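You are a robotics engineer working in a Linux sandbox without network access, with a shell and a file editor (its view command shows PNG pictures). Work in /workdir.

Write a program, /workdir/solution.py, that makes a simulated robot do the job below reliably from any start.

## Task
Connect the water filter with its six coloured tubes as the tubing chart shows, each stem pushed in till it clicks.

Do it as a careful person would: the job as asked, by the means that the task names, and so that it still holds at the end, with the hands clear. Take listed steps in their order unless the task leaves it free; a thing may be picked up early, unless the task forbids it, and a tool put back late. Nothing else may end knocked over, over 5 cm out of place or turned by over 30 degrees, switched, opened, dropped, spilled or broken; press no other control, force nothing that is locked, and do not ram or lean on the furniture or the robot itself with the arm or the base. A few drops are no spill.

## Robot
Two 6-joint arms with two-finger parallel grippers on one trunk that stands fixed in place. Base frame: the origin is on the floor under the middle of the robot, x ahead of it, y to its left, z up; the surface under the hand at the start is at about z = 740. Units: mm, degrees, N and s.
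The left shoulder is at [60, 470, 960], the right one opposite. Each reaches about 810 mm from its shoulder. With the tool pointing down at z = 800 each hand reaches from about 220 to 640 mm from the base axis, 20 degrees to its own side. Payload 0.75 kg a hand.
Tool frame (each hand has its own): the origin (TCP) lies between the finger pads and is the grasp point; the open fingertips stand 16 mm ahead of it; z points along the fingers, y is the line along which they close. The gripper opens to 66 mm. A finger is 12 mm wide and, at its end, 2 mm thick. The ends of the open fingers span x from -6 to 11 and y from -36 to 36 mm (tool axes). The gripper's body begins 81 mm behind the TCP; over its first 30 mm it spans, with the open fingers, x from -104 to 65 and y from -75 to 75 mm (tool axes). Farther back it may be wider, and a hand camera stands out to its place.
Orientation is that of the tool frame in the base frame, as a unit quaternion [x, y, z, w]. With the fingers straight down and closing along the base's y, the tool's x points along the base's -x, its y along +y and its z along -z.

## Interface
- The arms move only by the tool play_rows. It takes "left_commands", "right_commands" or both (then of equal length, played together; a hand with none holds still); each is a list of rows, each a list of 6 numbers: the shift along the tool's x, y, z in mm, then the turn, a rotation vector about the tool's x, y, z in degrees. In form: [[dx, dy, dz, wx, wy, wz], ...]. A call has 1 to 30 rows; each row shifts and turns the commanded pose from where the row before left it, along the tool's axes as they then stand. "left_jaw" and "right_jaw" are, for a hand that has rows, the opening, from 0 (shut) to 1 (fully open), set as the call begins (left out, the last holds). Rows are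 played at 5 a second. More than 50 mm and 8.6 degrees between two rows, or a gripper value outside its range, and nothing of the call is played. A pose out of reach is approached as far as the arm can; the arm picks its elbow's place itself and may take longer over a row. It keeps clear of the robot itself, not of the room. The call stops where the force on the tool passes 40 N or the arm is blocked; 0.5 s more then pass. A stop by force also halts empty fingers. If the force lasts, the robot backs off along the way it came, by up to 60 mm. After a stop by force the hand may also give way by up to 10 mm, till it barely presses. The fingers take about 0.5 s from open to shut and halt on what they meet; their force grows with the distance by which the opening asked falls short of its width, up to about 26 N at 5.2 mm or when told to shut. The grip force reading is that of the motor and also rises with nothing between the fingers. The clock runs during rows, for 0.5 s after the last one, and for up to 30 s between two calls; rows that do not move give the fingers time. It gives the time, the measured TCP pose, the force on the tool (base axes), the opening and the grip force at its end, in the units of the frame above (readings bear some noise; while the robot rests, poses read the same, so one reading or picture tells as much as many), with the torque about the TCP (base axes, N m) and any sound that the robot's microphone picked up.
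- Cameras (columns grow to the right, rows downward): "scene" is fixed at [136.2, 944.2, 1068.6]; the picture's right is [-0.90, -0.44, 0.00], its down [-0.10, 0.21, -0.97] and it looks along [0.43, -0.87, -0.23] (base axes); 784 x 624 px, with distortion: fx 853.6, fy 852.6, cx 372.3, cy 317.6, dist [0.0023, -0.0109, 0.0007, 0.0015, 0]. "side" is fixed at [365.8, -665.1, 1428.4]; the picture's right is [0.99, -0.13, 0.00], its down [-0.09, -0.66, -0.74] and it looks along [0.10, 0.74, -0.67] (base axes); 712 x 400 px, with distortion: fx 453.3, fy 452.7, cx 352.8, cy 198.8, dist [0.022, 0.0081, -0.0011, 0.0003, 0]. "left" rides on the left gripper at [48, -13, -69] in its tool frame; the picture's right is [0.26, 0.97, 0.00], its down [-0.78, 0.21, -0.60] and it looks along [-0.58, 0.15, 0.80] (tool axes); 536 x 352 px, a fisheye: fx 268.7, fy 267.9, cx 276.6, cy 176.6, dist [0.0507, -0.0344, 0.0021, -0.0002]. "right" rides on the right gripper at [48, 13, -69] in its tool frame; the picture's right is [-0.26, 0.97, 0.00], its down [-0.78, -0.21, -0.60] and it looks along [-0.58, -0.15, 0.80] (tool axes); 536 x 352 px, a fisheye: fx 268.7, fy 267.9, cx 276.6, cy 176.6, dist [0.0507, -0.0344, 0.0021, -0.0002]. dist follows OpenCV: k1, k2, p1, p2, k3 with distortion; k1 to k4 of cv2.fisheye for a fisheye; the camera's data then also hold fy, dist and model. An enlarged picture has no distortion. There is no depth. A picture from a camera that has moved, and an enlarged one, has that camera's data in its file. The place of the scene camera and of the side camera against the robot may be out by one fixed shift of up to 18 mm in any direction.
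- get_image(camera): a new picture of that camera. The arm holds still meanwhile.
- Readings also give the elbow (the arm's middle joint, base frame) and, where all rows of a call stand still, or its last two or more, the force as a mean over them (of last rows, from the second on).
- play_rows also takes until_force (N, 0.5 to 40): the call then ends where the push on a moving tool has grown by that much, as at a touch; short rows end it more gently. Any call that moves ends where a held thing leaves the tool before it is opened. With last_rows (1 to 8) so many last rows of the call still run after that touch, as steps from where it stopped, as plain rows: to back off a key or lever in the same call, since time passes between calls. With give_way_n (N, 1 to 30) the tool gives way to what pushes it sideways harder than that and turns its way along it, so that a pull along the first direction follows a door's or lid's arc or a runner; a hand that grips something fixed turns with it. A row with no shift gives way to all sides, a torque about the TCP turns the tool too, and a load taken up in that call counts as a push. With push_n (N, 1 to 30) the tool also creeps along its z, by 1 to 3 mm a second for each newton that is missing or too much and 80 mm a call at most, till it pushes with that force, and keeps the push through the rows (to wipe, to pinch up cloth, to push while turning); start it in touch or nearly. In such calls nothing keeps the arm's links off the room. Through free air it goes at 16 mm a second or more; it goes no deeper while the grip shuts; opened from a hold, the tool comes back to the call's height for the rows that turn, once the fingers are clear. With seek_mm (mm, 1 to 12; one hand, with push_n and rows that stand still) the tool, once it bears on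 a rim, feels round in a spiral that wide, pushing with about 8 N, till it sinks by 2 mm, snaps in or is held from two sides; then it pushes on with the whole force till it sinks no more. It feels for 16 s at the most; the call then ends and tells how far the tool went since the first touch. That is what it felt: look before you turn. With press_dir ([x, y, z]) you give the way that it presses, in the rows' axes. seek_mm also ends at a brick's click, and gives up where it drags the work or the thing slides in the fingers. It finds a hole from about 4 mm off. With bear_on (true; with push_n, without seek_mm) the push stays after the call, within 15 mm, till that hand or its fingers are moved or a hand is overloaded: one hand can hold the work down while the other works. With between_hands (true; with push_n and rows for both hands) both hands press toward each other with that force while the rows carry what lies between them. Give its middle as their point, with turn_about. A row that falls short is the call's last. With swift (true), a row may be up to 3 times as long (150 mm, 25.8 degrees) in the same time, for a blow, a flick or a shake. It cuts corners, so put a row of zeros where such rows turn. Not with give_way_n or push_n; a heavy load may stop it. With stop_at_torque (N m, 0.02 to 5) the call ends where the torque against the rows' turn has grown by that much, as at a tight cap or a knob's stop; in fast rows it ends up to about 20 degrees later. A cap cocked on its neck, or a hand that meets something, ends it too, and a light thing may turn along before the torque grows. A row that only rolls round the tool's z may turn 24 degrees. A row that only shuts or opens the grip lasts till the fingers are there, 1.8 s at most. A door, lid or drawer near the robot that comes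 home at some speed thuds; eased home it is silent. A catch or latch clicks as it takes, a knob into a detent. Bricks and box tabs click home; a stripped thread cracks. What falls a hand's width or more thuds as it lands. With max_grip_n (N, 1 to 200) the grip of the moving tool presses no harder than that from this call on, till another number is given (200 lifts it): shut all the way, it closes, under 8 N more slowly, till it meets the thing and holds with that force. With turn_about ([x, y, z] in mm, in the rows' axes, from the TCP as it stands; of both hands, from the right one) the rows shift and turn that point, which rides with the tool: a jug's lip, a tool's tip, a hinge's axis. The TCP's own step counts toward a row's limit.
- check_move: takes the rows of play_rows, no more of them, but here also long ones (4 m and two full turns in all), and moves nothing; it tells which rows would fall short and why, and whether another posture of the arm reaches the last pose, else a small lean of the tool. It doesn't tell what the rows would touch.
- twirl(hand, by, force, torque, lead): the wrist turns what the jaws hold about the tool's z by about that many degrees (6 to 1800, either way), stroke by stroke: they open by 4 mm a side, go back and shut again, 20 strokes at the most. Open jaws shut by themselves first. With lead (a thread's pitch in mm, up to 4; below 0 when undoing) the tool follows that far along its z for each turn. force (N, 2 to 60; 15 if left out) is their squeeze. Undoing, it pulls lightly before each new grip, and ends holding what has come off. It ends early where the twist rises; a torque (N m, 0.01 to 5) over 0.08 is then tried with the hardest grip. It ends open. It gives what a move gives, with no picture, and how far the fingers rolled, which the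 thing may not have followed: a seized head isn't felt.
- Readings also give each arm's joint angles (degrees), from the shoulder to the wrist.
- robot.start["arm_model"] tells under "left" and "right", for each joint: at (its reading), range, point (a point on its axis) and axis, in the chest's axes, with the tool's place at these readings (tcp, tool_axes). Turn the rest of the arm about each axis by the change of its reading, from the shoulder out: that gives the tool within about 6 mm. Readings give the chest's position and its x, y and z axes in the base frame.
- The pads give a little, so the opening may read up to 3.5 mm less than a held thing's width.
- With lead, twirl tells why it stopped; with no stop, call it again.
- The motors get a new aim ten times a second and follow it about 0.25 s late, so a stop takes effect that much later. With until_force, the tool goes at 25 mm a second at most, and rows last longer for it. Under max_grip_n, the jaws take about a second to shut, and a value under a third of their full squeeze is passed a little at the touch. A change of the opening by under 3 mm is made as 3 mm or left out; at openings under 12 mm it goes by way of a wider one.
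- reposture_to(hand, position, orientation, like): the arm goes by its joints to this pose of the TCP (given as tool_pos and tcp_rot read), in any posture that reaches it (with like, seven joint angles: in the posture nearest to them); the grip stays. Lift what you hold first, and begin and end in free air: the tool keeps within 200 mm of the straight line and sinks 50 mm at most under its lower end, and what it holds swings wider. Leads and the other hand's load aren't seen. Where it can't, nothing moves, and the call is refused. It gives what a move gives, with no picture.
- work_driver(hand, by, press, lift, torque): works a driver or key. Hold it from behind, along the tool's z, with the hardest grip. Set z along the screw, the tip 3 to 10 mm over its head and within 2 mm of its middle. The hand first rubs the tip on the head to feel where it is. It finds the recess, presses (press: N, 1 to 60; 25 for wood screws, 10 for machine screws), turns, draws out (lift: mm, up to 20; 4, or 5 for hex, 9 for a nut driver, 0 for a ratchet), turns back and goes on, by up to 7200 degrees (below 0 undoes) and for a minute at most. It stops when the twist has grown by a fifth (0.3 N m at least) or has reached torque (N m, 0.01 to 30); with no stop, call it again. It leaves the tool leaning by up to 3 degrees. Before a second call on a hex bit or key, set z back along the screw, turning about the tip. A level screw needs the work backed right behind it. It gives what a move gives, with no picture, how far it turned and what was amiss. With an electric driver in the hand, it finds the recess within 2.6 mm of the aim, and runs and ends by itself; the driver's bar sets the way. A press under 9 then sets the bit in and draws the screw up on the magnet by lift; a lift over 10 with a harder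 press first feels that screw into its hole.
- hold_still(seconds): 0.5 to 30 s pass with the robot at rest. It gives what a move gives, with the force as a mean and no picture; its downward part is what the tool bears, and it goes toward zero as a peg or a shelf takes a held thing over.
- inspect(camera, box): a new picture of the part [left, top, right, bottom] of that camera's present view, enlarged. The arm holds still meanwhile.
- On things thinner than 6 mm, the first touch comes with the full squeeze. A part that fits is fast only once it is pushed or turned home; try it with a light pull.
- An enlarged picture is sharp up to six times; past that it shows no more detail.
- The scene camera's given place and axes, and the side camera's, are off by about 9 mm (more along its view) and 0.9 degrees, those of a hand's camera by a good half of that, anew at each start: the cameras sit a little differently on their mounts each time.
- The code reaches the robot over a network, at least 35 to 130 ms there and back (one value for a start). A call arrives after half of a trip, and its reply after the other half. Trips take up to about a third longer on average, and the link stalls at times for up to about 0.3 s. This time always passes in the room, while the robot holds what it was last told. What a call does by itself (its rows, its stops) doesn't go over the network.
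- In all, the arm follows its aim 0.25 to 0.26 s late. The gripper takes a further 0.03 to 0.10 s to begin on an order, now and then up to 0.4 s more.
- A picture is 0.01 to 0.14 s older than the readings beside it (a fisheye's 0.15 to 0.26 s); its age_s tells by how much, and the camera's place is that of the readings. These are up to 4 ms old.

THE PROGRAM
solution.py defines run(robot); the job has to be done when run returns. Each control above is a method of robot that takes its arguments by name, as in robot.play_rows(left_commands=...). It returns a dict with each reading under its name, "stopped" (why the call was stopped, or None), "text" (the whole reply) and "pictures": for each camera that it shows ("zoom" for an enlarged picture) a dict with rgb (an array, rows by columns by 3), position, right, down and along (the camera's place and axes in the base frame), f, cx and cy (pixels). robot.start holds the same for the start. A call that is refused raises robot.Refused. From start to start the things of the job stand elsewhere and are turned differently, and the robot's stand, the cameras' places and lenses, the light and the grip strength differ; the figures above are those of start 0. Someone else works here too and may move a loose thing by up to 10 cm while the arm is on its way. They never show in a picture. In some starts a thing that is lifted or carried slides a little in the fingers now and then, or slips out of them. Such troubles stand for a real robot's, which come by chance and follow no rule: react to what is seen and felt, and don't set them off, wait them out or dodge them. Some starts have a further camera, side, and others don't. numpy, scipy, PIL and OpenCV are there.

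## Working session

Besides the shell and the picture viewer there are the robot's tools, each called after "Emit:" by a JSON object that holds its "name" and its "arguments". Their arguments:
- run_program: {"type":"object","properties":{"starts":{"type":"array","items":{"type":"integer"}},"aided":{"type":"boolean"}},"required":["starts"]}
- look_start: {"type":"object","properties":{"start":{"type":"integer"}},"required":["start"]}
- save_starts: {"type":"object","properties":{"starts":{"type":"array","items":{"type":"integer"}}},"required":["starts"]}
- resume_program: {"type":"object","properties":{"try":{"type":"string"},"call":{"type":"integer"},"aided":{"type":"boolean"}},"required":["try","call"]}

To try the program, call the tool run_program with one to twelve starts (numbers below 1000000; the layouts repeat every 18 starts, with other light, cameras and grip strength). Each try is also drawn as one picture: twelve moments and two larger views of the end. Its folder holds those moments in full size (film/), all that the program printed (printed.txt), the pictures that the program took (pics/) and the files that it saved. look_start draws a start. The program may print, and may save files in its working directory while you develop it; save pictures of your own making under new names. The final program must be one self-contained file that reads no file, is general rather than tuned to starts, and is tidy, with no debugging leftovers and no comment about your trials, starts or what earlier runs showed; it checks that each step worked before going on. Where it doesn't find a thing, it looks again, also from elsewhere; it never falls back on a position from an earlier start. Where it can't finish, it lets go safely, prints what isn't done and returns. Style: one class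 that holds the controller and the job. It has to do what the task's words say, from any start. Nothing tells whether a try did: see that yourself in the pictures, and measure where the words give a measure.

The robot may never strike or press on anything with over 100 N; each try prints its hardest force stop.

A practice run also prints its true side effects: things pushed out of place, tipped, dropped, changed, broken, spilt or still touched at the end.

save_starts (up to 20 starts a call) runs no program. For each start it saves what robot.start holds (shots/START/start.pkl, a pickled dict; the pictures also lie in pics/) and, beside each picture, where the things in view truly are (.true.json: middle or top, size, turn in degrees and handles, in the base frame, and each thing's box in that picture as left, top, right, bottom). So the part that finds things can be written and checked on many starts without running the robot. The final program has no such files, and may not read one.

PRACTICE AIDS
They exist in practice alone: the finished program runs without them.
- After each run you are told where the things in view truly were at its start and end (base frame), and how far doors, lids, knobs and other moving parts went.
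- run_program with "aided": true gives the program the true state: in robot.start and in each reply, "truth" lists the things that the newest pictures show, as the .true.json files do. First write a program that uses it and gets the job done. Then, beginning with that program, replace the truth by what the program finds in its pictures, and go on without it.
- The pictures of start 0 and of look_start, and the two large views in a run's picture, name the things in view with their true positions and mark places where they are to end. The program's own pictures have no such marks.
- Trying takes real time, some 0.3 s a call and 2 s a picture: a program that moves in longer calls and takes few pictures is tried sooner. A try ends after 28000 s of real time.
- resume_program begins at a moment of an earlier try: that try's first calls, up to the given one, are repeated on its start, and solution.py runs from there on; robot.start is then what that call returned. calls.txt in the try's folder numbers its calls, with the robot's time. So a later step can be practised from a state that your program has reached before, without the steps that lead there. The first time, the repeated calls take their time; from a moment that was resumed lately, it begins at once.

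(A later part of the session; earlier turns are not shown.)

```bash
cd /workdir; cat src/7act.py src/9run.py; cat dev.py
```

```text
    # ---------------------------------------------------------------- taking and laying down

    def descend(self, thing, grip, backs):
        return all(self.go(grip.hand, self.grasp_pose(thing, grip, back), step=12, least=1) for back in backs)

    def take(self, colour, plug, grip):
        """Looks closely at a plug and grasps it; gives its pose in the grip, or None."""
        hand, views = grip.hand, []
        self.use(hand)
        if not self.go(hand, self.grasp_pose(plug, grip, 120), opening=grip.opening):
            return None
        for back, spread in ((70, [4, 4, 2, 0.12, 0.1]), (30, [2, 2, 1.5, 0.05, 0.07])):
            if not self.descend(plug, grip, [back]):
                return None
            views.append(self.look(hand, carry(np.linalg.inv(self.where(hand)), plug[:3]), 170))
            plug, fit = self.fit_plug(views, [self.camera(view) for view in views], colour, plug, np.array(spread))
            plug[2] = max(plug[2], BODY_RADIUS)
            if fit < 0.28:
                self.doubts.append((colour, plug[:3]))
                return None
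        if not self.descend(plug, grip, (18, 12, 6, 0)) or not 11 < self.grip(hand) < 23:
            return None
        grasp = np.linalg.inv(self.where(hand) @ FLIP)
        return np.r_[carry(grasp, plug[:3]) * [1, 0, 1], 0, np.arcsin((grasp[:3, :3] @ heading(*plug[3:]))[2])]

    def lift(self, hand):
        """Draws what is held back from under anything over its front, and raises it above the other tubes."""
        pose = frame(position=[0, 0, 8] + 18 * unit(self.where(hand)[:3, 0] * [1, 1, 0])) @ self.where(hand)
        grip = carry(pose, GRIP_POINT)
        return (self.go(hand, pose, step=10) and
                self.go(hand, frame(position=(min(0, -60 - grip[0]), 0, max(0, CARRY_HEIGHT - grip[2]))) @ pose, step=15))

    def lay_down(self, hand, goal):
        return self.go(hand, frame(position=(0, 0, 70)) @ goal, step=15) and self.go(hand, frame(position=(0, 0, 2)) @ goal, step=12)

    def let_go(self, hand):
        """Opens the fingers without pulling, and draws the hand back and up."""
        self.play(hand, self.holding_aim(hand))
        self.play(hand, self.aim[hand], max(24, self.reading[hand + '_gripper_width'] + 6), rest=3, max_grip_n=200)
        self.go(hand, self.where(hand) @ frame(position=(0, 0, -45)), step=10)
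        self.play(hand, frame(position=(-20, 0, max(10, 170 - self.where(hand)[2, 3]))) @ self.aim[hand])
        self.repose(hand, self.aim[hand])

    def pinch(self, colour, piece, grip):
        """Centres the fingers on a piece of tube by a close look and pinches it; gives the piece's pose, or None."""
        hand, asides = grip.hand, np.arange(-25, 25.1, 0.5)
        self.use(hand)
        if not (self.go(hand, self.grasp_pose(piece, grip, 120), opening=grip.opening) and self.descend(piece, grip, [45])):
            return None
        view = self.look(hand, carry(np.linalg.inv(self.where(hand)), piece[:3]), 170)
        across = np.outer(asides, heading(piece[3] + np.pi / 2, 0.0))
        grid = piece[:3] + across[:, None] + np.outer(range(-6, 7, 2), heading(piece[3], 0.0))
        profile = sample(self.likeness(view, colour) * view['open'], self.pixels(view, grid)).mean(1)
        profile = np.convolve(profile, np.ones(13) / 13, 'same') - 0.01 * abs(asides)
        piece = piece + np.r_[across[profile.argmax()], 0, 0]
        if profile.max() > 0.2:
            for deeper in (1, 4):
                self.play(hand, self.aim[hand], grip.opening)
                if not (self.descend(piece, grip, (20, 10, 3))
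                        and self.go(hand, self.grasp_pose(piece, grip._replace(opening=12), -deeper), opening=12)):
                    return None
                if self.grip(hand, 14) > 3:
                    return piece
        return None

    def shift(self, colour, piece, port, grip, goal):
        """Takes a tube behind its plug and moves it to where the plug can be grasped."""
        hand = grip.hand
        self.setbacks['shift', port] += 1
        self.setbacks['connect', port] //= 2
        if self.pinch(colour, piece, grip) is not None:
            if np.linalg.norm(goal[:3, 3] - self.where(hand)[:3, 3]) < 100:
                self.go(hand, frame(position=(0, 0, 6)) @ goal, step=10)
            elif self.lift(hand):
                self.lay_down(hand, goal)
        self.let_go(hand)

    def move(self, colour, ends, piece, grip, y):
        """Lifts a loose tube by its bend and lays it down straight at y."""
        self.setbacks['move', colour] += 1
        piece = self.pinch(colour, piece, grip)
        if piece is not None and all(self.go(grip.hand, pose, step=20) for pose in self.carry_path(colour, ends, piece, grip, y)):
            for port in CHART[colour]:
                self.setbacks['connect', port] = 0
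        self.let_go(grip.hand)

    # ---------------------------------------------------------------- plugging in

    def see_held(self, hand, colour, held, spread):
        """The held plug's pose in the grip, how well that fits, and the picture that shows it."""
        view = self.look(hand, carry(FLIP, held[:3] + 10 * heading(*held[3:])), 130, 1.4 if colour == 'white' else 0.45)
        held, fit = self.fit_plug([view], [FLIP @ self.mount[hand]], colour, held, np.array(spread), held=True)
        return held, fit * (11 < self.reading[hand + '_gripper_width'] < 16.5), view

    @staticmethod
    def tip(held):
        """The held stem's tip in the tool's axes."""
        return carry(FLIP, held[:3] + STEM_END * heading(*held[3:]))

    def depth(self, hand, held):
        """How far the held stem's tip is beyond the face of the ports."""
        return carry(self.where(hand), self.tip(held))[0]

    def see_hole(self, view, port):
        rings = self.find_rings(view, PORTS[port], (4, 4), 0.2)
        return rings[0][1] if rings and rings[0][0] > 0.3 else None

    def bring(self, hand, held, roll, place, **options):
        """Moves the held stem's tip to a place, with the stem parallel to the ports."""
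        rotation = attitude(0, -np.degrees(held[4]), roll)
        return self.go(hand, frame(rotation, place - rotation @ self.tip(held)), **options)

    def line_up(self, hand, colour, held, roll, port):
        """Holds the stem before the port till two looks agree on its pose; gives that pose and the hole, or None."""
        for look in range(3):
            if not (self.bring(hand, held, roll, PORTS[port] + [-38, 0, 3], step=10)
                    and self.bring(hand, held, roll, PORTS[port] + [-30, 0, 0], least=1)):
                return None
            before = self.tip(held)
            held, fit, view = self.see_held(hand, colour, held, [1 + look / 2, 0.3, 1 + look / 2, 0.02, 0.06])
            if fit == 0 or not -3 < -np.degrees(held[4]) < 35:
                return None
            hole = self.see_hole(view, port)
            if hole is None:
                self.sight_ports(self.look(hand, carry(np.linalg.inv(self.where(hand)), PORTS[port]), 130), 10, [port])
            elif fit > 0.2 and np.linalg.norm(self.tip(held) - before) < 2.5:
                return held, hole
        return None

    def insert(self, hand, colour, held, port):
        """Brings the held stem into the port, aiming anew after each miss, and pushes it; tells whether it got in."""
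        seen, fit, _ = self.see_held(hand, colour, held, [2, 0.4, 1.5, 0.02, 0.1])
        held = seen if fit > 0.33 else held
        roll, early = self.best_push(hand, colour, port, -np.degrees(held[4]))[1], 0.0
        if fit == 0 or not self.bring(hand, held, roll, PORTS[port] + [-50, 0, CARRY_HEIGHT - PORT_HEIGHT], step=15):
            return False
        for attempt, (aside, above) in enumerate(AIMS):
            lined_up = self.line_up(hand, colour, held, roll, port)
            if lined_up is None:
                return False
            held, hole = lined_up
            for gap in (23, 16, 10, 4, -1, -5, -8):
                if gap == -8 and self.depth(hand, held) < 2.2 - early:
                    break
                place = hole + [-gap, aside, above + 0.6 * early]
                if not self.bring(hand, held, roll, place, least=1, push=np.zeros(3) if gap < 0 else None):
                    return False
                self.trace(hand, held, hole, gap)
                if gap == 16 and attempt == 0:
                    nearer = self.see_hole(self.look(hand, self.tip(held), 130), port)
                    hole = hole if nearer is None else nearer
            depth = self.depth(hand, held)
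            if depth > 3.5 - early and self.push_home(hand, held):
                return True
            # A stem that meets the face early is farther from the camera, and so lower, than it looked.
            early = np.clip(0.6 - depth, 0, 1.5)
            if not self.go(hand, frame(position=(-16, 0, 0)) @ self.where(hand)) or depth < -4 and attempt:
                return False
        return False

    def push_home(self, hand, held):
        """Pushes along the port's axis, ever more firmly, till the stem clicks; tells whether it is in the port at all."""
        start, trim, self.clicked = self.where(hand), np.zeros(3), False
        line = place = carry(start, GRIP_POINT)
        for force in PUSHES:
            self.go(hand, frame(position=[place[0] - line[0] + 2, 0, 0] + trim) @ start,
                    push=np.array([force, 0, 0]), step=50, least=1, rest=2)
            place, depth = carry(self.where(hand), GRIP_POINT), self.depth(hand, held)
            self.trace(hand, held, None, force, place - line)
            if self.clicked or depth > 20:
                break
            if force >= 7 and depth < 7.5 or force >= 12 and depth < 8.5:
                return False
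            trim = np.clip(trim + 0.5 * (line - place) * [0, 1, 1], -3, 3)
        return True

    def put_aside(self, colour, port, grip):
        """Lays a plug that is still in the fingers down where it can be grasped anew."""
        hand = grip.hand
        if self.reading[hand + '_gripper_width'] > 5 and self.lift(hand):
            plug = np.r_[carry(self.where(hand), GRIP_POINT), yaw_of(-self.where(hand)[:3, 0]), 0]
            pose = self.grasp_pose(plug, grip._replace(roll=np.clip(grip.roll, -10, 10)))
            goal = self.best_place(colour, plug, port, grip, pose)[1]
            if goal is not None:
                self.lay_down(hand, goal)

    def connect(self, colour, plug, port, grip):
        """Takes a plug to its port and pushes it home, which only the click tells."""
        hand, held = grip.hand, self.take(colour, plug, grip)
        self.clicked = False
        if held is not None and self.port_of(colour, plug) is not None:
            self.push_home(hand, held)
        elif held is not None and not (self.lift(hand) and self.insert(hand, colour, held, port)):
            self.clicked = False
            self.put_aside(colour, port, grip)
        if self.clicked:
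            self.seated.add(port)
        else:
            self.setbacks['connect', port] += 1
        self.let_go(hand)

    # ---------------------------------------------------------------- the job

    def next_step(self):
        untidy = self.untidy(self.survey(*FRONT_ROW))
        step = self.choose_plug()
        if len(self.seated) < len(PORTS) and (step is None or untidy):
            step = self.choose_move(self.survey(*BACK_ROW)) or step or self.choose_plug()
        return step

    def work(self):
        for hand in HANDS:
            self.park(hand)
        if all(self.get_bearings(hand) for hand in HANDS):
            for _ in range(MOST_STEPS):
                step = self.next_step()
                if step is None:
                    break
                action, arguments = step
                try:
                    action(*arguments)
                except self.robot.Refused:
                    self.let_go(self.active)
        self.park(self.active)
        for colour, ports in CHART.items():
            for port in set(ports) - self.seated:
                print(f'Not done: the {colour} tube is not home in port {port}.')


def run(robot):
    FilterPlumber(robot).work()

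# ======== development harness ========
import pickle, builtins, time, traceback, sys
def fl(a, n=1): return ' '.join(f'{float(x):.{n}f}' for x in np.ravel(a))
np.set_printoptions(precision=2, suppress=True, linewidth=220)
_log = []
def dbg(*a, **k):
    if not _log: _log.append(open('dbg.txt', 'w'))
    builtins.print(*a, file=_log[0], flush=True, **k)
class Proxy:
    def __init__(s, robot):
        s.robot = robot; s.start = robot.start; s.Refused = robot.Refused; s.n = 0; s.calls = []; s.truth = robot.start.get('truth')
    def __getattr__(s, name):
        f = getattr(s.robot, name)
        def g(**k):
            r = f(**k); s.n += 1
            if r.get('truth'): s.truth = r['truth']
            s.calls.append((name, k, {a: b for a, b in r.items() if a != 'pictures'}))
            return r
        return g
class Dev(FilterPlumber):
    def __init__(s, robot):
        s.views = []; s.moves = []; s.steps = []; s.hole = PORTS[0]; s.found = {}
        super().__init__(robot)
    def look(s, hand, *a, **k):
        v = super().look(hand, *a, **k); v['n'] = s.robot.n; v['tag'] = sys._getframe(1).f_code.co_name; v['truth'] = s.robot.truth; v['i'] = len(s.views)
        v['cal'] = s.calibration[hand].copy(); v['mount'] = s.mount[hand].copy(); v['wood'] = s.wood.get(hand)
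        s.views.append({k: x for k, x in v.items() if k in ('f','cx','cy','hand','read','opening','jacobian','n','tag','truth','i','cal','mount','wood','shade')})
        return v
    def fit_plug(s, views, cameras, colour, start, spread, held=False):
        p, f = super().fit_plug(views, cameras, colour, start, spread, held)
        s.views[views[-1]['i']].setdefault('fits', []).append(dict(camera=cameras[-1], colour=colour, start=start, spread=spread, held=held, plug=p.copy(), fit=f))
        if views[-1]['tag'] != 'survey': dbg(f"  v{views[-1]['i']} {'held' if held else views[-1]['tag']} {colour} {fl(p[:3])} {fl(np.degrees(p[3:]))} fit {f:.2f}" + (f' tip {fl(s.tip(p))} w {views[-1]["opening"]}' if held else ''))
        return p, f
    def see_hole(s, view, port):
        r = super().see_hole(view, port); s.views[view['i']]['hole'] = r
        dbg('    hole', None if r is None else fl(r - PORTS[port])); s.hole = PORTS[port] if r is None else r
        return r
    def find_fingers(s, h, v):
        m = s.mount[h][:3, 3].copy(); q = super().find_fingers(h, v); dbg('fingers', h, f'{q:.2f}', fl(s.mount[h][:3, 3] - m)); return q
    def get_bearings(s, h):
        r = super().get_bearings(h)
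        if r:
            m = s.calibrate(h); c = s.calibration[h]; dbg('cal', h, len(m), f'{np.median(m):.2f} {m.max():.2f}', fl(c[:3] + BOARD_GUESS), '|', fl(np.degrees(c[3:10])), '|', fl(c[10:13]), fl(np.degrees(c[13:])))
        return r
    def survey(s, *a):
        v = super().survey(*a); s.surveys.append(dict(views=[x['i'] for x in v], plugs=dict(s.plugs), tubes={c: p.astype(np.float16) for c, p in s.tubes.items()})); return v
    def next_step(s):
        before = set(s.seated); t = time.process_time(); s.surveys = []; r = super().next_step()
        s.steps.append(dict(s.surveys[-1], surveys=s.surveys, seated=before, setbacks=Counter(s.setbacks), n=s.robot.n,
                            step=r and (0, r[0].__name__, [tuple(a) if isinstance(a, Grip) else a for a in r[1]])))
        dbg(f'STEP {len(s.steps) - 1} views {s.surveys[0]["views"][0]}-{s.surveys[-1]["views"][-1]} call {s.robot.n} t {s.reading["t"]:.0f} cpu {time.process_time() - t:.0f} seated {sorted(s.seated)}' + (f' REOPENED {before - s.seated}' if before - s.seated else ''))
        if r and r[0].__name__ == 'move':
            c, ends, piece, g, y = r[1]; dbg(f'MOVE {c} port {y} cost 0 at {fl(piece[:3], 0)} {np.degrees(piece[3]):.0f} grip {g.cost:.0f} {g.hand} {fl(g[2:], 0)}')
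        elif r:
            a = r[1]; g = a[3]; dbg(f'{r[0].__name__.upper()} {a[0]} port {a[2]} cost 0 at {fl(a[1][:3], 0)} {fl(np.degrees(a[1][3:]), 0)} grip {g.cost:.0f} {g.hand} {fl(g[2:], 0)}' + (f' -> {fl(a[4][:3, 3], 0)}' if len(a) > 4 else ''))
        s.save(); return r
    def pinch(s, colour, piece, grip):
        r = super().pinch(colour, piece, grip); dbg('  pinch', None if r is None else fl(r[:3] - piece[:3])); return r
    def connect(s, colour, plug, port, *a):
        s.hole = PORTS[port]; r = super().connect(colour, plug, port, *a); dbg('RESULT', colour, port, port in s.seated, 'call', s.robot.n); return r
    def grip(s, h, *a):
        w = super().grip(h, *a); dbg('  grip', w, 'call', s.robot.n); return w
    def trace(s, h, held, hole, gap, off=None):
        t = carry(s.where(h), s.tip(held)) - s.hole
        if off is not None: dbg(f'      push {gap:.0f} tip {fl(t)} grip {fl(off)} F {fl(s.reading.get(h + "_mean force", s.reading[h + "_force"]), 0)}', 'CLICK' * s.clicked)
        elif gap < 5: dbg(f'     gap {gap} tip {fl(t)} F {fl(s.reading[h + "_force"], 0)}')
    def go(s, h, goal, *a, **k):
        if s.angles_for(h, goal) is None: dbg('   UNREACHABLE', sys._getframe(1).f_code.co_name, h, fl(goal[:3, 3], 0))
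        return super().go(h, goal, *a, **k)
    def play(s, h, goal, *a, **k):
        q0 = s.inverse(h, s.read_pose(h)); c0 = s.inverse(h, s.aim[h]); r = super().play(h, goal, *a, **k); who = sys._getframe(1).f_code.co_name
        s.moves.append((h, who, q0, c0, s.inverse(h, s.read_pose(h)), s.inverse(h, goal), r, s.robot.n, s.reading[h + '_force'], s.reading[h + '_gripper_width']))
        if not r: dbg('   STOP', s.robot.n, s.reading['stopped'])
        if 'thud' in s.reading['text']: dbg('   THUD', s.robot.n)
        return r
    def save(s):
        st = dict(s.robot.start); st['pictures'] = {k: {a: b for a, b in p.items() if a != 'rgb'} for k, p in st['pictures'].items()}
        pickle.dump(dict(start=st, views=s.views, calls=s.robot.calls, moves=s.moves, steps=s.steps), open('D.pkl', 'wb'))
def run(robot):
    d = Exp(Proxy(robot))
    try: d.work()
    except Exception: dbg(traceback.format_exc()); builtins.print('EXC', traceback.format_exc()[-300:])
    d.save(); builtins.print('seated', len(d.seated), 'steps', len(d.steps))
```

```bash
cd /workdir; cat src/3cam.py src/5job.py
```

```text
    # ---------------------------------------------------------------- cameras

    def look(self, hand, point, size, shade=0.45):
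        """An enlarged picture, size pixels of the camera's view wide, around a point given in the tool's axes."""
        lens, ray = self.lens[hand], unit(carry(np.linalg.inv(self.mount[hand]), point))
        middle = np.array([lens['cx'], lens['cy']]) + lens['f'] * np.arccos(ray[2]) * unit(ray[:2])
        corner = np.clip(middle - size / 2, 0, np.array(lens['rgb'].shape[1::-1]) - size).astype(int).tolist()
        view = dict(self.robot.inspect(camera=hand, box=corner + [edge + size for edge in corner])['pictures']['zoom'])
        view.update(hand=hand, shade=shade, read=self.read_pose(hand), opening=self.reading[hand + '_gripper_width'],
                    jacobian=self.forward(hand, np.radians(self.reading[hand + '_joint angles'])[JOINTS])[1])
        view['log'] = np.log(view['rgb'].astype(np.float32) + 8)
        view['light'] = view['log'].mean(2)
        view['open'] = self.beside_fingers(view)
        return view

    def true_pose(self, hand, read, jacobian, calibration=None):
        """Where in the board frame the tool is when it reads so."""
        board_shift, board_turn, joints, tool_shift, tool_turn = np.split(
            self.calibration[hand] if calibration is None else calibration, [3, 6, 10, 13])
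        twist = jacobian[..., 1:5] @ joints
        bent = Rotation.from_rotvec(twist[..., 3:]).as_matrix() @ read[..., :3, :3]
        pose = read.copy()
        pose[..., :3, :3] = turn(board_turn) @ bent @ turn(tool_turn)
        pose[..., :3, 3] = (read[..., :3, 3] + twist[..., :3] + bent @ tool_shift
                            - BOARD_GUESS - board_shift) @ turn(board_turn).T
        return pose

    def camera(self, view):
        return self.true_pose(view['hand'], view['read'], view['jacobian']) @ self.mount[view['hand']]

    def pixels(self, view, points):
        return project(view, carry(np.linalg.inv(self.camera(view)), points))

    @staticmethod
    def finger_outline(side, opening, length):
        """Corners of a finger's outline as the hand's camera sees it, back to this length from its tip."""
        corners = np.array([[5 + 0.2 * length, 2 + 0.45 * length, 16 - length], [5, 2, 16], [5, 0, 16],
                            [-5, 0, 16], [-5 - 0.35 * length, 0.1 * length, 16 - length]])
        return (corners + [0, opening / 2, 0]) * [1, side, 1]

    def beside_fingers(self, view):
        """1 where the picture shows the room and 0 where it shows the hand's own fingers."""
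        mask = np.ones(view['light'].shape, np.float32)
        for side in (1, -1):
            root = np.array([[-40, 10, -60], [-20, 60, -60], [20, 60, -20]]) + [0, view['opening'] / 2, 0]
            outline = np.vstack([self.finger_outline(side, view['opening'], 40), root * [1, side, 1]])
            corners = project(view, carry(np.linalg.inv(self.mount[view['hand']]), outline))
            cv2.fillPoly(mask, [np.clip(corners, -9000, 9000).astype(np.int32)], 0)
        return cv2.erode(mask, np.ones((9, 9)))

    def find_fingers(self, hand, views):
        """Corrects the camera's place on the hand from where it sees the fingertips."""
        mount = self.mount[hand]

        def score(shifts, scale):
            total = 0.0
            for view in views:
                light = blur(view['light'], scale / 2)
                for side in (1, -1):
                    corners = self.finger_outline(side, view['opening'], 15)
                    edges = np.array([np.linspace(a, b, 8)[1:-1] for a, b in zip(corners, corners[1:])])
                    seen = project(view, (edges - mount[:3, 3] - shifts[:, None, None]) @ mount[:3, :3])
                    along = unit(seen[:, :, -1:] - seen[:, :, :1])
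                    outward = side * scale * np.stack([-along[..., 1], along[..., 0]], -1)
                    contrast = sample(light, seen + outward) - sample(light, seen - outward)
                    total = total + np.tanh(contrast).mean(2) @ [0.3, 0.05, 0.35, 0.3]
            return total / (2 * len(views))

        shift, quality = evolve(score, np.zeros(3), np.full(3, 5.0), (12, 5, 1.5))
        if quality > 0.3:
            mount[:3, 3] += shift
        return quality

    # ---------------------------------------------------------------- ports

    def find_rings(self, view, centre, reach, pitch, scale=1.0):
        """Ring-like spots on the plane of the ports near centre, as (support from 0 to 1, point), best first."""
        margin = int(np.ceil(10 * scale / pitch))
        across, up = (np.arange(-n, n + 1) * pitch for n in (np.array(reach) / pitch).astype(int) + margin)
        grid = centre + np.stack(np.broadcast_arrays(0.0, across[None], up[:, None]), -1)
        patch = blur(sample(view['light'], self.pixels(view, grid), np.nan), 0.8)
        slope_up, slope_across = np.nan_to_num(np.gradient(patch, pitch))
        strength = np.hypot(slope_up, slope_across) + 0.05
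        offsets = np.arange(-margin, margin + 1) * pitch
        radius = np.hypot(offsets[None], offsets[:, None]) + 1e-6
        weight = sum(sign * np.exp(-0.5 * ((radius - edge * scale) / (0.6 * pitch)) ** 2) for edge, sign in RING_EDGES)
        weight = weight / abs(weight).sum() / radius
        support = (cv2.filter2D(slope_across / strength, -1, weight * offsets[None])
                   + cv2.filter2D(slope_up / strength, -1, weight * offsets[:, None]))
        peaks = (support == cv2.dilate(support, np.ones((margin, margin)))) & (support > 0.15)
        rings = []
        for row, column in np.argwhere(peaks[margin:-margin, margin:-margin]) + margin:
            lines = support[row, column - 1:column + 2], support[row - 1:row + 2, column]
            finer = [0.5 * (a - c) / (a - 2 * b + c - 1e-9) for a, b, c in lines]
            rings.append((support[row, column], grid[row, column] + np.r_[0, finer] * pitch))
        return sorted(rings, key=lambda ring: -ring[0])

    def note_port(self, view, port, point):
        camera = self.camera(view)
        ray = unit((point - camera[:3, 3]) @ camera[:3, :3])
        self.sightings[view['hand']].append((view['read'], view['jacobian'], PORTS[port], ray))

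    def calibrate(self, hand):
        """Fits the hand's calibration to all its sightings of ports; gives each sighting's miss in mm."""
        reads, jacobians, ports, rays = map(np.array, zip(*self.sightings[hand]))

        def misses(scaled):
            cameras = self.true_pose(hand, reads, jacobians, scaled * CALIBRATION_SPREAD) @ self.mount[hand]
            local = np.einsum('nij,ni->nj', cameras[:, :3, :3], ports - cameras[:, :3, 3])
            return np.cross(local, rays), np.linalg.norm(local, axis=1, keepdims=True)

        def residuals(scaled):
            miss, distance = misses(scaled)
            miss = miss / (0.15 + 0.001 * distance)
            return np.r_[(miss / (1 + (miss ** 2).sum(1, keepdims=True) / 9) ** 0.25).ravel(), scaled]

        scaled = least_squares(residuals, self.calibration[hand] / CALIBRATION_SPREAD).x
        self.calibration[hand] = scaled * CALIBRATION_SPREAD
        return np.linalg.norm(misses(scaled)[0], axis=1)

    @staticmethod
    def match_ports(points):
        """The largest set of these points that is spaced like the row of ports, as {port: point}."""
        best, along = {}, PORTS[:, 1]
        for first in points:
            for second in points[abs(first[1] - points[:, 1] - 80) < 52]:
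                for port in range(len(PORTS) - 1):
                    stretch = (first[1] - second[1]) / (along[port] - along[port + 1])
                    if not 0.6 < stretch < 1.6 or abs(first[2] - second[2]) > 0.2 * (first[1] - second[1]):
                        continue
                    match = {port: first, port + 1: second}
                    for other in sorted(set(range(len(PORTS))) - set(match), key=lambda k: abs(k - port - 0.5)):
                        near = sorted(match, key=lambda k: abs(k - other))[:3]
                        line = np.polyfit(along[near], [match[k] for k in near], 1)
                        distance = np.linalg.norm(points - line[0] * along[other] - line[1], axis=1)
                        if distance.min() < 2 + 0.07 * abs(along[other] - along[near[0]]):
                            match[other] = points[distance.argmin()]
                    best = max(best, match, key=len)
        return best

    def find_board(self, views):
        """Gives the hand its first calibration from pictures of the row of ports, all taken from one place."""
        view = views[0]
        centre = np.array([0.0, self.camera(view)[1, 3], PORT_HEIGHT])
        rings = sorted((ring for part in views for scale in (0.75, 0.87, 1.0, 1.15, 1.32)
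                        for ring in self.find_rings(part, centre, (520, 100), 0.7, scale)[:12]), key=lambda r: -r[0])
        points = []
        for support, point in rings:
            if support > 0.4 and all(np.linalg.norm(point - other) > 8 for other in points):
                points.append(point)
        match = self.match_ports(np.array(points[:25]).reshape(-1, 3))
        if len(match) >= 7:
            for port, point in match.items():
                self.note_port(view, port, point)
            if np.median(self.calibrate(view['hand'])) < 1.0:
                return True
        self.sightings[view['hand']].clear()
        self.calibration[view['hand']][:] = 0
        return False

    def sight_ports(self, view, reach, ports=range(len(PORTS))):
        """Refines the hand's calibration with the open ports that this picture shows."""
        camera, count = self.camera(view), 0
        for port in ports:
            ray = PORTS[port] - camera[:3, 3]
            distance = np.linalg.norm(ray)
            if ray[0] > 0.35 * distance and distance < 1.4 * view['f']:
                rings = self.find_rings(view, PORTS[port], (reach, reach), np.clip(distance / view['f'], 0.25, 0.5))
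                if rings and rings[0][0] > 0.5:
                    self.note_port(view, port, rings[0][1])
                    count += 1
        if count:
            self.calibrate(view['hand'])
        return count

    # ---------------------------------------------------------------- getting to know the scene

    def easy_pose(self, hand, point, ahead, yaw, lean, rolls=range(0, 50, 5), elbow=55):
        """The pose with point this far ahead of the tool, rolled no more than it takes to keep the elbow bent."""
        for roll in rolls:
            rotation = attitude(yaw, lean, -SIDE[hand] * roll)
            pose = frame(rotation, point - rotation @ ahead)
            angles = self.angles_for(hand, pose)
            if angles is not None and np.degrees(angles[2]) >= elbow:
                return pose
        return None

    def get_bearings(self, hand):
        """Calibrates a hand's camera against its fingers and against the row of ports."""
        side = SIDE[hand]
        self.use(hand)
        for x, y in ((300, 330), (280, 200), (330, 450)):
            views = []
            for opening in (30, FULL_OPENING):
                self.play(hand, frame(attitude(), (x - opening, side * y, 940)), opening, least=4)
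                views.append(self.look(hand, (0, 0, 12), 160 + 2 * opening))
            if self.find_fingers(hand, views) > 0.3:
                break
        else:
            return False
        for x, y, z in ((330, 100, 920), (360, 180, 900), (300, 30, 950), (330, 260, 920)):
            self.play(hand, frame(attitude(0, 42), (x, side * y, z)))
            if self.find_board([self.look(hand, (-20, aside, 200), 230) for aside in (-190, 0, 190)]):
                break
        else:
            return False
        own = [port for port in range(len(PORTS)) if side * (PORTS[port, 1] + BOARD_GUESS[1] + self.calibration[hand][1]) > -60]
        near, far = own[::side][0], own[::side][-1]
        for port, ahead, yaw, lean in ((far, 150, 20, 30), (far, 80, 0, 20), (own[len(own) // 2], 110, -25, 10),
                                       (own[len(own) // 2], 160, 15, 40), (near, 150, -30, 20), (near, 80, 0, 15)):
            point = np.array([-0.45 * ahead, 0, ahead])
            pose = self.easy_pose(hand, PORTS[port], point, -side * yaw, lean)
            if pose is not None and self.go(hand, pose):
                self.sight_ports(self.look(hand, point, 260), 14)
        return True

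    def base_origin(self, hand):
        """Where the origin of the base frame lies in the board frame."""
        return -(BOARD_GUESS + self.calibration[hand][:3]) @ turn(self.calibration[hand][3:6]).T

    def survey(self, x, lean):
        """Pictures the table from above, and finds the tubes and their plugs in the pictures."""
        views, ahead = [], np.array([-68, 0, 366])
        for hand in HANDS[::-1] if self.active == 'right' else HANDS:
            for y in STATIONS[::-SIDE[hand]]:
                if (y > self.base_origin('left')[1]) == (hand == 'left'):
                    pose = self.easy_pose(hand, np.array([x, y, 0]), ahead, 0, lean, elbow=45)
                    self.use(hand)
                    if pose is not None and self.go(hand, pose, opening=FULL_OPENING):
                        views.append(self.look(hand, ahead, 265, shade=0.0))
            own = [view for view in views if view['hand'] == hand]
            if own and hand not in self.wood:
                self.learn_wood(own)
        self.find_tubes(views)
        return views

    def find_tubes(self, views):
        """Traces each tube, finds its plugs, and drops what doesn't hang together with them."""
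        for colour, ports in CHART.items():
            self.tubes[colour] = self.trace_tube(views, colour)
            self.plugs[colour] = self.find_plugs(views, colour)
            anchors = [plug[:3] for _, plug in self.plugs[colour][:len(ports)]]
            anchors += [PORTS[port] - [35, 0, 0] for port in self.seated.intersection(ports)]
            self.tubes[colour] = self.attached(self.tubes[colour], anchors)
```

```bash
cd /workdir; cat src/4plug.py; cat sum.py st.sh last.sh t34.py e11.py e12.py; ls runs
```

```text
    # ---------------------------------------------------------------- plugs

    def learn_wood(self, views):
        """Takes the table's colour as the measure for a camera's brightness and colour cast."""
        x, y = np.meshgrid(np.arange(-250, -30, 3), np.arange(-700, 100, 3))
        colours = []
        for view in views:
            pixels = self.pixels(view, np.stack([x, y, 0 * x], -1))
            colours.append(sample(view['log'], pixels)[sample(view['open'], pixels) > 0.99])
        self.wood[views[0]['hand']] = np.median(np.vstack(colours), axis=0)

    def likeness(self, view, colour, window=...):
        """For each pixel of a picture, or of a window in it, how much it looks like this tube."""
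        if colour not in view:
            red, green, blue = np.moveaxis(blur(view['log'], 0.8) - self.wood[view['hand']], -1, 0)
            light, warm, cool = (red + green + blue) / 3 + view['shade'], red - green + 0.22, blue - green - 0.42
            plain = ramp(warm, -0.3, -0.15) * ramp(warm, 0.45, 0.25) * ramp(cool, 0.4, 0.25)
            maps = dict(
                red=ramp(warm, 0.45, 0.7) * ramp(cool, -0.8, -0.6),
                green=ramp(warm, -0.03, -0.25) * ramp(cool, -0.05, -0.25),
                blue=ramp(cool, 0.15, 0.35),
                yellow=ramp(cool, -0.72, -0.98) * ramp(warm, -0.1, 0.05) * ramp(warm, 0.7, 0.55),
                black=ramp(light, -0.2, -0.55) * plain * ramp(cool, -0.43 - 0.15 * view['shade'], -0.28) * ramp(cool, 0.26, 0.14),
                white=ramp(cool, -0.34, -0.2) * ramp(light, -0.25, 0.0) * plain)
            view.update({kind: (255 * values).astype(np.uint8) for kind, values in maps.items()})
        return view[colour][window] / np.float32(255)

    def tube_mask(self, view, colour):
        """The pixels of a tube's colour in a survey; for black and white, without wide areas and thin gleams or fringes."""
        mask = self.likeness(view, colour) * view['open']
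        if colour not in ('black', 'white'):
            return mask
        middle = self.camera(view)[1, 3]
        corners = np.clip([[0, 1, 0], [0, -1, 0], [-1, -1, 0], [-1, 1, 0]] * np.array([500, 450, 0]) + [0, middle, 0], *TABLE)
        table = cv2.fillPoly(np.zeros_like(mask), [self.pixels(view, corners).astype(np.int32)], 1)
        if colour == 'black':
            mask = np.maximum(mask, cv2.erode(cv2.dilate(mask, np.ones((3, 3))), np.ones((3, 3))))
        rivals = self.likeness(view, 'blue') + self.likeness(view, 'black') * (colour == 'white')
        thick = cv2.dilate(cv2.erode(mask, np.ones((4, 4)), anchor=(1, 1)), np.ones((4, 4)), anchor=(2, 2))
        wide = cv2.dilate(blur(mask, 20), np.ones((35, 35)))
        return np.where(cv2.dilate(rivals, np.ones((9, 9))) > 0.5, thick, mask) * table * ramp(wide, 0.7, 0.6)

    def trace_tube(self, views, colour):
        """Points in space on a tube and its plugs: each pixel of its colour, at the height on which the views agree."""
        heights = np.arange(3.0, 110, 3)
        masks = [self.tube_mask(view, colour) for view in views]
        layers = [np.dstack([blur(mask, 2), view['open']]) for view, mask in zip(views, masks)]
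        cloud = [np.zeros((0, 3))]
        for view, mask in zip(views, masks):
            camera = self.camera(view)
            pixels = 2 * np.argwhere(mask[::2, ::2] > 0.5)[:, ::-1] - [view['cx'] - 0.5, view['cy'] - 0.5]
            rays = np.c_[pixels / view['f'], np.ones(len(pixels))] @ camera[:3, :3].T
            points = camera[:3, 3] + rays[:, None] * ((heights - camera[2, 3]) / rays[:, 2:])[..., None]
            points = points[(points[:, -1, 0] < 0) & (points[:, 0, 0] > TABLE[0, 0] - 60)][:3000]
            if not len(points):
                continue
            votes = sum(sample(layer, self.pixels(other, points))
                        for other, layer in zip(views, layers) if other is not view) + np.zeros(points.shape[:2] + (2,))
            tree = cKDTree(points[:, 0])
            near = tree.sparse_distance_matrix(tree, 16, output_type='coo_matrix')
            near.data = np.exp(-near.data ** 2 / 60)
            company = near @ np.ones(len(points))
            agreed, seen = (near @ votes[..., k] / company[:, None] for k in (0, 1))
            agreement = (agreed + 0.06) / (seen + 0.2) - 0.0015 * heights
            points = points[np.arange(len(points)), agreement.argmax(1)]
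            cloud.append(points[(agreement.max(1) > 0.25) & (company > 8) & (points[:, 0] < -11)])
        cloud = np.vstack(cloud)
        return cloud[np.unique((cloud / [1.5, 1.5, 6]).round(), axis=0, return_index=True)[1]]

    @staticmethod
    def attached(cloud, anchors):
        """The part of a cloud that hangs together with any of these points or, without any, its largest part."""
        tree = cKDTree(np.vstack([*anchors, cloud])[:, :2])
        labels = connected_components(tree.sparse_distance_matrix(tree, 20, output_type='coo_matrix'), directed=False)[1]
        return cloud[np.isin(labels[len(anchors):], labels[:len(anchors)] if anchors else np.bincount(labels, minlength=1).argmax())]

    def lies_across(self, views, upper, lower):
        """How much of one tube is seen with another coming out on both its sides, as where it lies on that one."""
        points = self.tubes[upper][cKDTree(self.tubes[lower][:, :2]).query(self.tubes[upper][:, :2])[0] < 8]
        offsets = np.multiply.outer([7, 12], heading(np.radians(np.arange(0, 180, 15)), np.zeros(12))).reshape(-1, 3)
        count = 0.0
        for view in views if len(points) else ():
            above, below = (ramp(blur(self.tube_mask(view, colour), 2), 0.6, 0.8) for colour in (upper, lower))
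            one, other = (sample(below, self.pixels(view, points[:, None] + side * offsets)) for side in (1, -1))
            count += (sample(above, self.pixels(view, points[:, None])) * one * other).max(1).sum()
        return count

    @staticmethod
    def spot_plugs(cloud, colour):
        """The parts of a tube's cloud that are shaped like a plug, as (likeness, rough pose), best first."""
        squash = np.array([1, 1, 0.15])
        tree = cKDTree(cloud * squash)

        def filled(centres, offsets):
            places = centres.reshape((-1,) + (1,) * (offsets.ndim - 1) + (3,)) + offsets
            return (tree.query(places * squash, distance_upper_bound=2.2)[0] < 2.2).mean(-1)

        yaws = np.radians(np.arange(-180, 180, 10))
        ahead, aside = heading(yaws, 0 * yaws), heading(yaws + np.pi / 2, 0 * yaws)
        centres = cloud[filled(cloud, 6.5 * ahead[::3]) > 0.6]
        centres = centres[np.unique((centres / [2.5, 2.5, 12]).round(), axis=0, return_index=True)[1]]

        def zone(lengths, widths):
            return filled(centres, np.stack([a * ahead + b * aside for a in lengths for b in widths], 1))

        match = (zone((-9, -3, 3, 9), (-7, 7)) + 0.3 * zone((-20, -28, -36), (0,)) - 0.5 * zone((-6, 6), (-13, 13))
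                 - 0.4 * zone((-20, 19), (-7.5, 7.5)) - 0.3 * zone((35, 40) if colour == 'white' else (19, 26), (0,)))
        plugs = []
        for index in np.argsort(-match, axis=None)[:(match > 0.6).sum()]:
            centre, yaw = centres[index // len(yaws)], yaws[index % len(yaws)]
            if all(np.linalg.norm(centre - plug[:3]) > 12 or np.cos(yaw - plug[3]) < -0.5 for _, plug in plugs):
                plugs.append((match.flat[index], np.r_[centre[:2], max(centre[2], BODY_RADIUS), yaw, 0]))
        return plugs[:6]

    def leads_into(self, colour, port):
        """Whether the last survey shows this tube running up to the port."""
        return (abs(self.tubes[colour] - PORTS[port] - [-45, 0, -2]) < [15, 9, 14]).all(1).sum() > 30

    def find_plugs(self, views, colour):
        """The plugs of a tube that these views show, as (belief, pose), best first."""
        stuck = {port: np.r_[PORTS[port] - [17, 0, 0], 0, 0] for port in CHART[colour] if self.leads_into(colour, port)}
        roughs = [(likeness, rough) for likeness, rough in self.spot_plugs(self.tubes[colour], colour)
                  if all(np.linalg.norm(rough[:3] - plug[:3]) > 25 for plug in stuck.values())]
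        roughs += [(1.0, plug) for port, plug in stuck.items() if port not in self.seated]
        found = []
        for likeness, rough in roughs:
            ends = rough[:3] + np.outer([-BODY_END, 0, BODY_END], heading(*rough[3:]))
            showing = [view for view in views if sample(view['open'], self.pixels(view, ends)).min() > 0.5]
            showing = sorted(showing, key=lambda view: abs(self.camera(view)[1, 3] - rough[1]))[:3]
            if showing and (TABLE[0, :2] < rough[:2]).all() and rough[1] < TABLE[1, 1] + 25:
                spread = np.array([2.5, 2, 3 if len(showing) > 1 else 0.5, 0.15, 0.06 if rough[2] < 13 else 0.2])
                plug, fit = self.fit_plug(showing, [self.camera(view) for view in showing], colour, rough, spread)
                along, aside, _ = ((self.tubes[colour] - plug[:3]) @ turn([0, 0, plug[3]])).T
                fan = (abs(np.hypot(along, aside) - 42) < 5) & (abs(aside) < 25)
                tail = min(1, (fan & (along < 0)).sum() / 10) - min(1, (fan & (along > 0)).sum() / 10)
                doubts = sum(kind == colour and np.linalg.norm(place - plug[:3]) < 15 for kind, place in self.doubts)
                found.append((fit + 0.4 * (likeness - 1) + 0.2 * (tail - 1) - 0.1 * doubts, plug))
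        found.sort(key=lambda entry: -entry[0])
        return [(belief, plug) for k, (belief, plug) in enumerate(found)
                if belief > 0.3 and all(np.linalg.norm(plug[:3] - other[:3]) > 13 for _, other in found[:k])]

    @staticmethod
    def plug_outline(plugs, eye, grown):
        """Points on the outlines of plugs seen from eye, grown by some mm: body sides and ends, stem sides and tip."""
        middle, axis = plugs[:, None, :3], heading(plugs[:, 3], plugs[:, 4])[:, None]
        sight = unit(middle + BODY_END * axis - eye)
        aside = unit(np.cross(axis, sight))
        slant = (axis * sight).sum(-1, keepdims=True)
        steep = np.sqrt(np.maximum(1 - slant ** 2, 0.05))
        upward = np.sign(slant) * np.cross(axis, aside)

        def sides(first, last, radius):
            steps = first + (last - first) * np.linspace(0, 1, 8)[:, None]
            return np.concatenate([middle + steps * axis + side * (radius + grown) * aside for side in (1, -1)], 1)

        def end(at, radius, degrees):
            angles = np.radians(degrees)[:, None]
            rim = np.sin(angles) * (radius + grown) * aside + np.sign(at) * np.cos(angles) * radius * upward
            return middle + (at + np.sign(at) * grown * np.cos(angles) / steep) * axis + rim

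        hidden = np.clip(BODY_END + 7 * np.maximum(slant, 0) / steep + 1, 0, STEM_END - 2)
        return (sides(-BODY_END + 2, BODY_END - 2, BODY_RADIUS),
                end(-BODY_END + 0.9, BODY_RADIUS - 0.2, [-75, -65, -55, -45, 45, 55, 65, 75]),
                end(BODY_END - 0.3, BODY_RADIUS - 0.25, np.linspace(-70, 70, 12)),
                sides(hidden, STEM_END - 1, STEM_RADIUS),
                end(STEM_END - 0.8, STEM_RADIUS, np.linspace(-70, 70, 10)))

    def patch(self, view, camera, colour, plug, scale, held):
        """The part of a picture around a plug, blurred to a scale in mm, as (that scale, corner, colours, log picture)."""
        zoom = view['f'] / np.linalg.norm(plug[:3] - camera[:3, 3])
        scale = max(scale, 1.3 / zoom)
        middle = project(view, carry(np.linalg.inv(camera), plug[:3]))
        corner = np.clip(middle - 50 * zoom, 0, len(view['log']) - 20).astype(int)
        window = tuple(slice(edge, edge + int(100 * zoom) + 20) for edge in corner[::-1])
        kinds = np.dstack([self.likeness(view, kind, window) * (1 if held else view['open'][window]) for kind in (colour, 'white')])
        return scale, corner, blur(kinds, 0.5 * scale * zoom), blur(view['log'][window], 0.5 * scale * zoom)

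    def fit_plug(self, views, cameras, colour, start, spread, held=False):
        """The plug's pose that best explains the pictures, and how well it does so, from 0 to 1."""
        weights, scales = (0.25, 0.15, 0.2, 0.2, 0.2), (1.6, 0.7, 0.2)
        if not held and self.port_of(colour, start) is not None:
            weights, spread = (0.45, 0.3, 0.25), np.array([3, 0.7, 0.4, 0.02, 0.02])
        patches = {scale: [self.patch(view, camera, colour, start, scale, held) for view, camera in zip(views, cameras)]
                   for scale in scales}

        def score(plugs, scale):
            total = 0.0
            for view, camera, (width, corner, kinds, log) in zip(views, cameras, patches[scale]):
                eye = camera[:3, 3]
                parts = [self.plug_outline(plugs, eye, grown) for grown in (-width, width)]
                inner, outer = (project(view, (np.concatenate(part, 1) - eye) @ camera[:3, :3]) - corner for part in parts)
                within, without = sample(kinds, inner), sample(kinds, outer)
                step = sample(log, inner) - sample(log, outer)
                step = abs(step.mean(-1)) + 2 * abs(step[..., 2] - step[..., 0])
                edge = step / (step + 0.25)
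                body = within[..., 0] * (edge + 1 - without[..., 0]) / 2
                stem = within[..., 1] * edge * (1 if colour == 'white' else 1 - without[..., 0])
                bounds = np.cumsum([0] + [part.shape[1] for part in parts[0]])
                for k, weight in enumerate(weights):
                    total = total + weight * (body if k < 3 else stem)[:, bounds[k]:bounds[k + 1]].mean(1)
            return total / len(views) - 0.004 * (((plugs - start) / spread) ** 2).sum(1)

        return evolve(score, start, spread, scales, size=100)

# one line per run: the steps and how they ended
import sys,re
for run in sys.argv[1:]:
    T=open(run+'/dbg.txt').read().split('STEP ')[1:]; out=[]
    if 'Traceback' in open(run+'/dbg.txt').read(): out.append('EXC')
    for s in T:
        k=s.split()[0]; m=re.search(r'(CONNECT|SHIFT|MOVE) (\w+) port (-?\d+) cost (\S+)',s); ro='!REOPEN' if 'REOPENED' in s else ''
        if not m: out.append(f'{k}:-{ro}'); continue
        g=re.search(r'  grip ([\d.]+) call',s); n=len(re.findall('gap -5',s)); U='U' if 'UNREACH' in s else ''
        g=(list(re.finditer(r'  grip ([\d.]+) call',s)) or [None])[-1]; U+='S'*('STOP' in s)+'T'*('THUD' in s)
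        if m[1]!='CONNECT': r='' if g and float(g[1])>3 and float(g[1])<7.5 else f'(w{g[1] if g else "-"})'; out.append(f'{k}:{m[1][0].lower()}{m[2][:3]}{m[3]}{r}{U}{ro}')
        else:
            ok='True call' in s
            why='' if ok else '(nofit)' if not g and 'STOP' not in s else '(stop)' if not g else f'(w{g[1]})' if not 11<float(g[1])<16.5 else '(push)' if 'push' in s else '(enter)' if n else '(held)' if 'held' in s else '(lift)'
            out.append(f'{k}:{m[2][:3].upper() if ok else m[2][:3]}{m[3]}{"x%d"%n if n>1 else ""}{why}{U}{ro}')
    print(run[5:],' '.join(out))
#!/bin/bash
# st.sh run:step ... : log of steps
for a in "$@"; do r=${a%%:*}; k=${a##*:}; if [[ $r == *_* ]]; then d=runs/${r/_/_start}; else d=$(ls -d runs/*_start$r | tail -1); fi; echo "== $a"; awk -v k=$k '/^STEP/{on=($2==k); next} on' $d/dbg.txt | grep -v "gap 4\|push [1235] " | cut -c1-140; done
#!/bin/bash
# last plan view of each run of a batch
a=""; for d in runs/$1_*; do k=$(grep -c "^STEP" $d/dbg.txt); a="$a $1_${d##*start}:$((k-1))"; done; python3 pv.py $a
from off import *
import sys
for run in sys.argv[1:]:
    j,V=load(run); C=V.D['calls']; S=V.D['steps']
    for k,s in enumerate(S):
        if not s['step'] or s['step'][1]=='connect': continue
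        n1=S[k+1]['n'] if k+1<len(S) else len(C); a=s['step'][2]; p=a[2 if s['step'][1]=='move' else 1]; g=Grip(*a[3]); h=g.hand
        v=[m for m in V.meta if m['hand']==h and m['n']<=s['n']+8][-1]; j.calibration[h]=v['cal']; out=[]
        for i in range(s['n'],n1):
            if C[i][1].get('max_grip_n')==14:
                z=[]
                for r in (C[i-3][2],C[i-2][2],C[i-1][2],C[i][2]):
                    j.reading=r; w=j.where(h); z.append(f"{carry(w,[0,0,16])[2]:.1f}({r[h+'_force'][2]:.0f})")
                out.append(' '.join(z)+f" w{r[h+'_gripper_width']}")
        print(run[-2:],k,s['step'][1][0],a[0][:3],h[0],fl(p[:3],0),g.lean,g.roll,'|',' | '.join(out))
MOST_STEPS = 4
class Exp(Dev):
    def show(s, hand, colour):
        r = s.robot.get_image(camera='scene'); o = BOARD_GUESS + s.calibration[hand][:3]; g = carry(s.where(hand), GRIP_POINT)
        P = [np.array(t['centre']) for t in r.get('truth', []) if t['name'] == colour + ' stem plug']; T = [t.get('tilt') for t in r.get('truth', []) if t['name'] == colour + ' stem plug']
        b = np.array(s.reading[hand + '_tool_pos'])
        dbg('    hand', fl(g, 0), 'plugs', ' | '.join(f'{fl((p - b)[:2], 0)} z{p[2] - 740:.0f} t{t}' for p, t in zip(P, T)), 'w', s.reading[hand + '_gripper_width'])
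    def move(s, colour, ends, piece, grip, y):
        s.setbacks['move', colour] += 1
        piece = s.pinch(colour, piece, grip)
        if piece is not None:
            s.show(grip.hand, colour)
            for pose in s.carry_path(colour, ends, piece, grip, y):
                if not s.go(grip.hand, pose, step=20): break
                s.show(grip.hand, colour)
        s.let_go(grip.hand)
    def connect(s, *a): raise SystemError
MOST_STEPS = 12
class Exp(Dev):
    def connect(s, *a): raise StopIteration
    def shift(s, *a): raise StopIteration
    def work(s):
        try: super().work()
        except StopIteration: pass
002_start0
003_start0
004_start0
005_start0
006_start0
007_start0
008_start0
009_start0
010_start0
011_start1
011_start2
012_start100
012_start101
012_start102
013_start0
014_start0
015_start0
016_start0
017_start0
018_start0
019_start0
019_start7
020_start0
020_start7
021_start0
022_start2
022_start3
022_start4
022_start5
023_start4
023_start5
024_start0
024_start1
025_start10
025_start11
025_start12
025_start13
025_start2
025_start3
025_start4
025_start5
025_start6
025_start7
025_start8
025_start9
026_start10
026_start3
026_start6
027_start18
027_start19
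027_start20
027_start21
027_start22
027_start23
027_start24
027_start25
027_start26
028_start27
028_start28
028_start29
028_start30
028_start31
028_start32
028_start33
028_start34
028_start35
029_start36
029_start37
029_start38
029_start39
029_start40
029_start41
029_start42
029_start43
030_start36
030_start37
030_start38
030_start39
030_start40
030_start41
030_start42
030_start44
031_start36
031_start41
032_start39
032_start42
033_start36
033_start37
033_start38
033_start39
033_start40
033_start41
033_start51
033_start53
```

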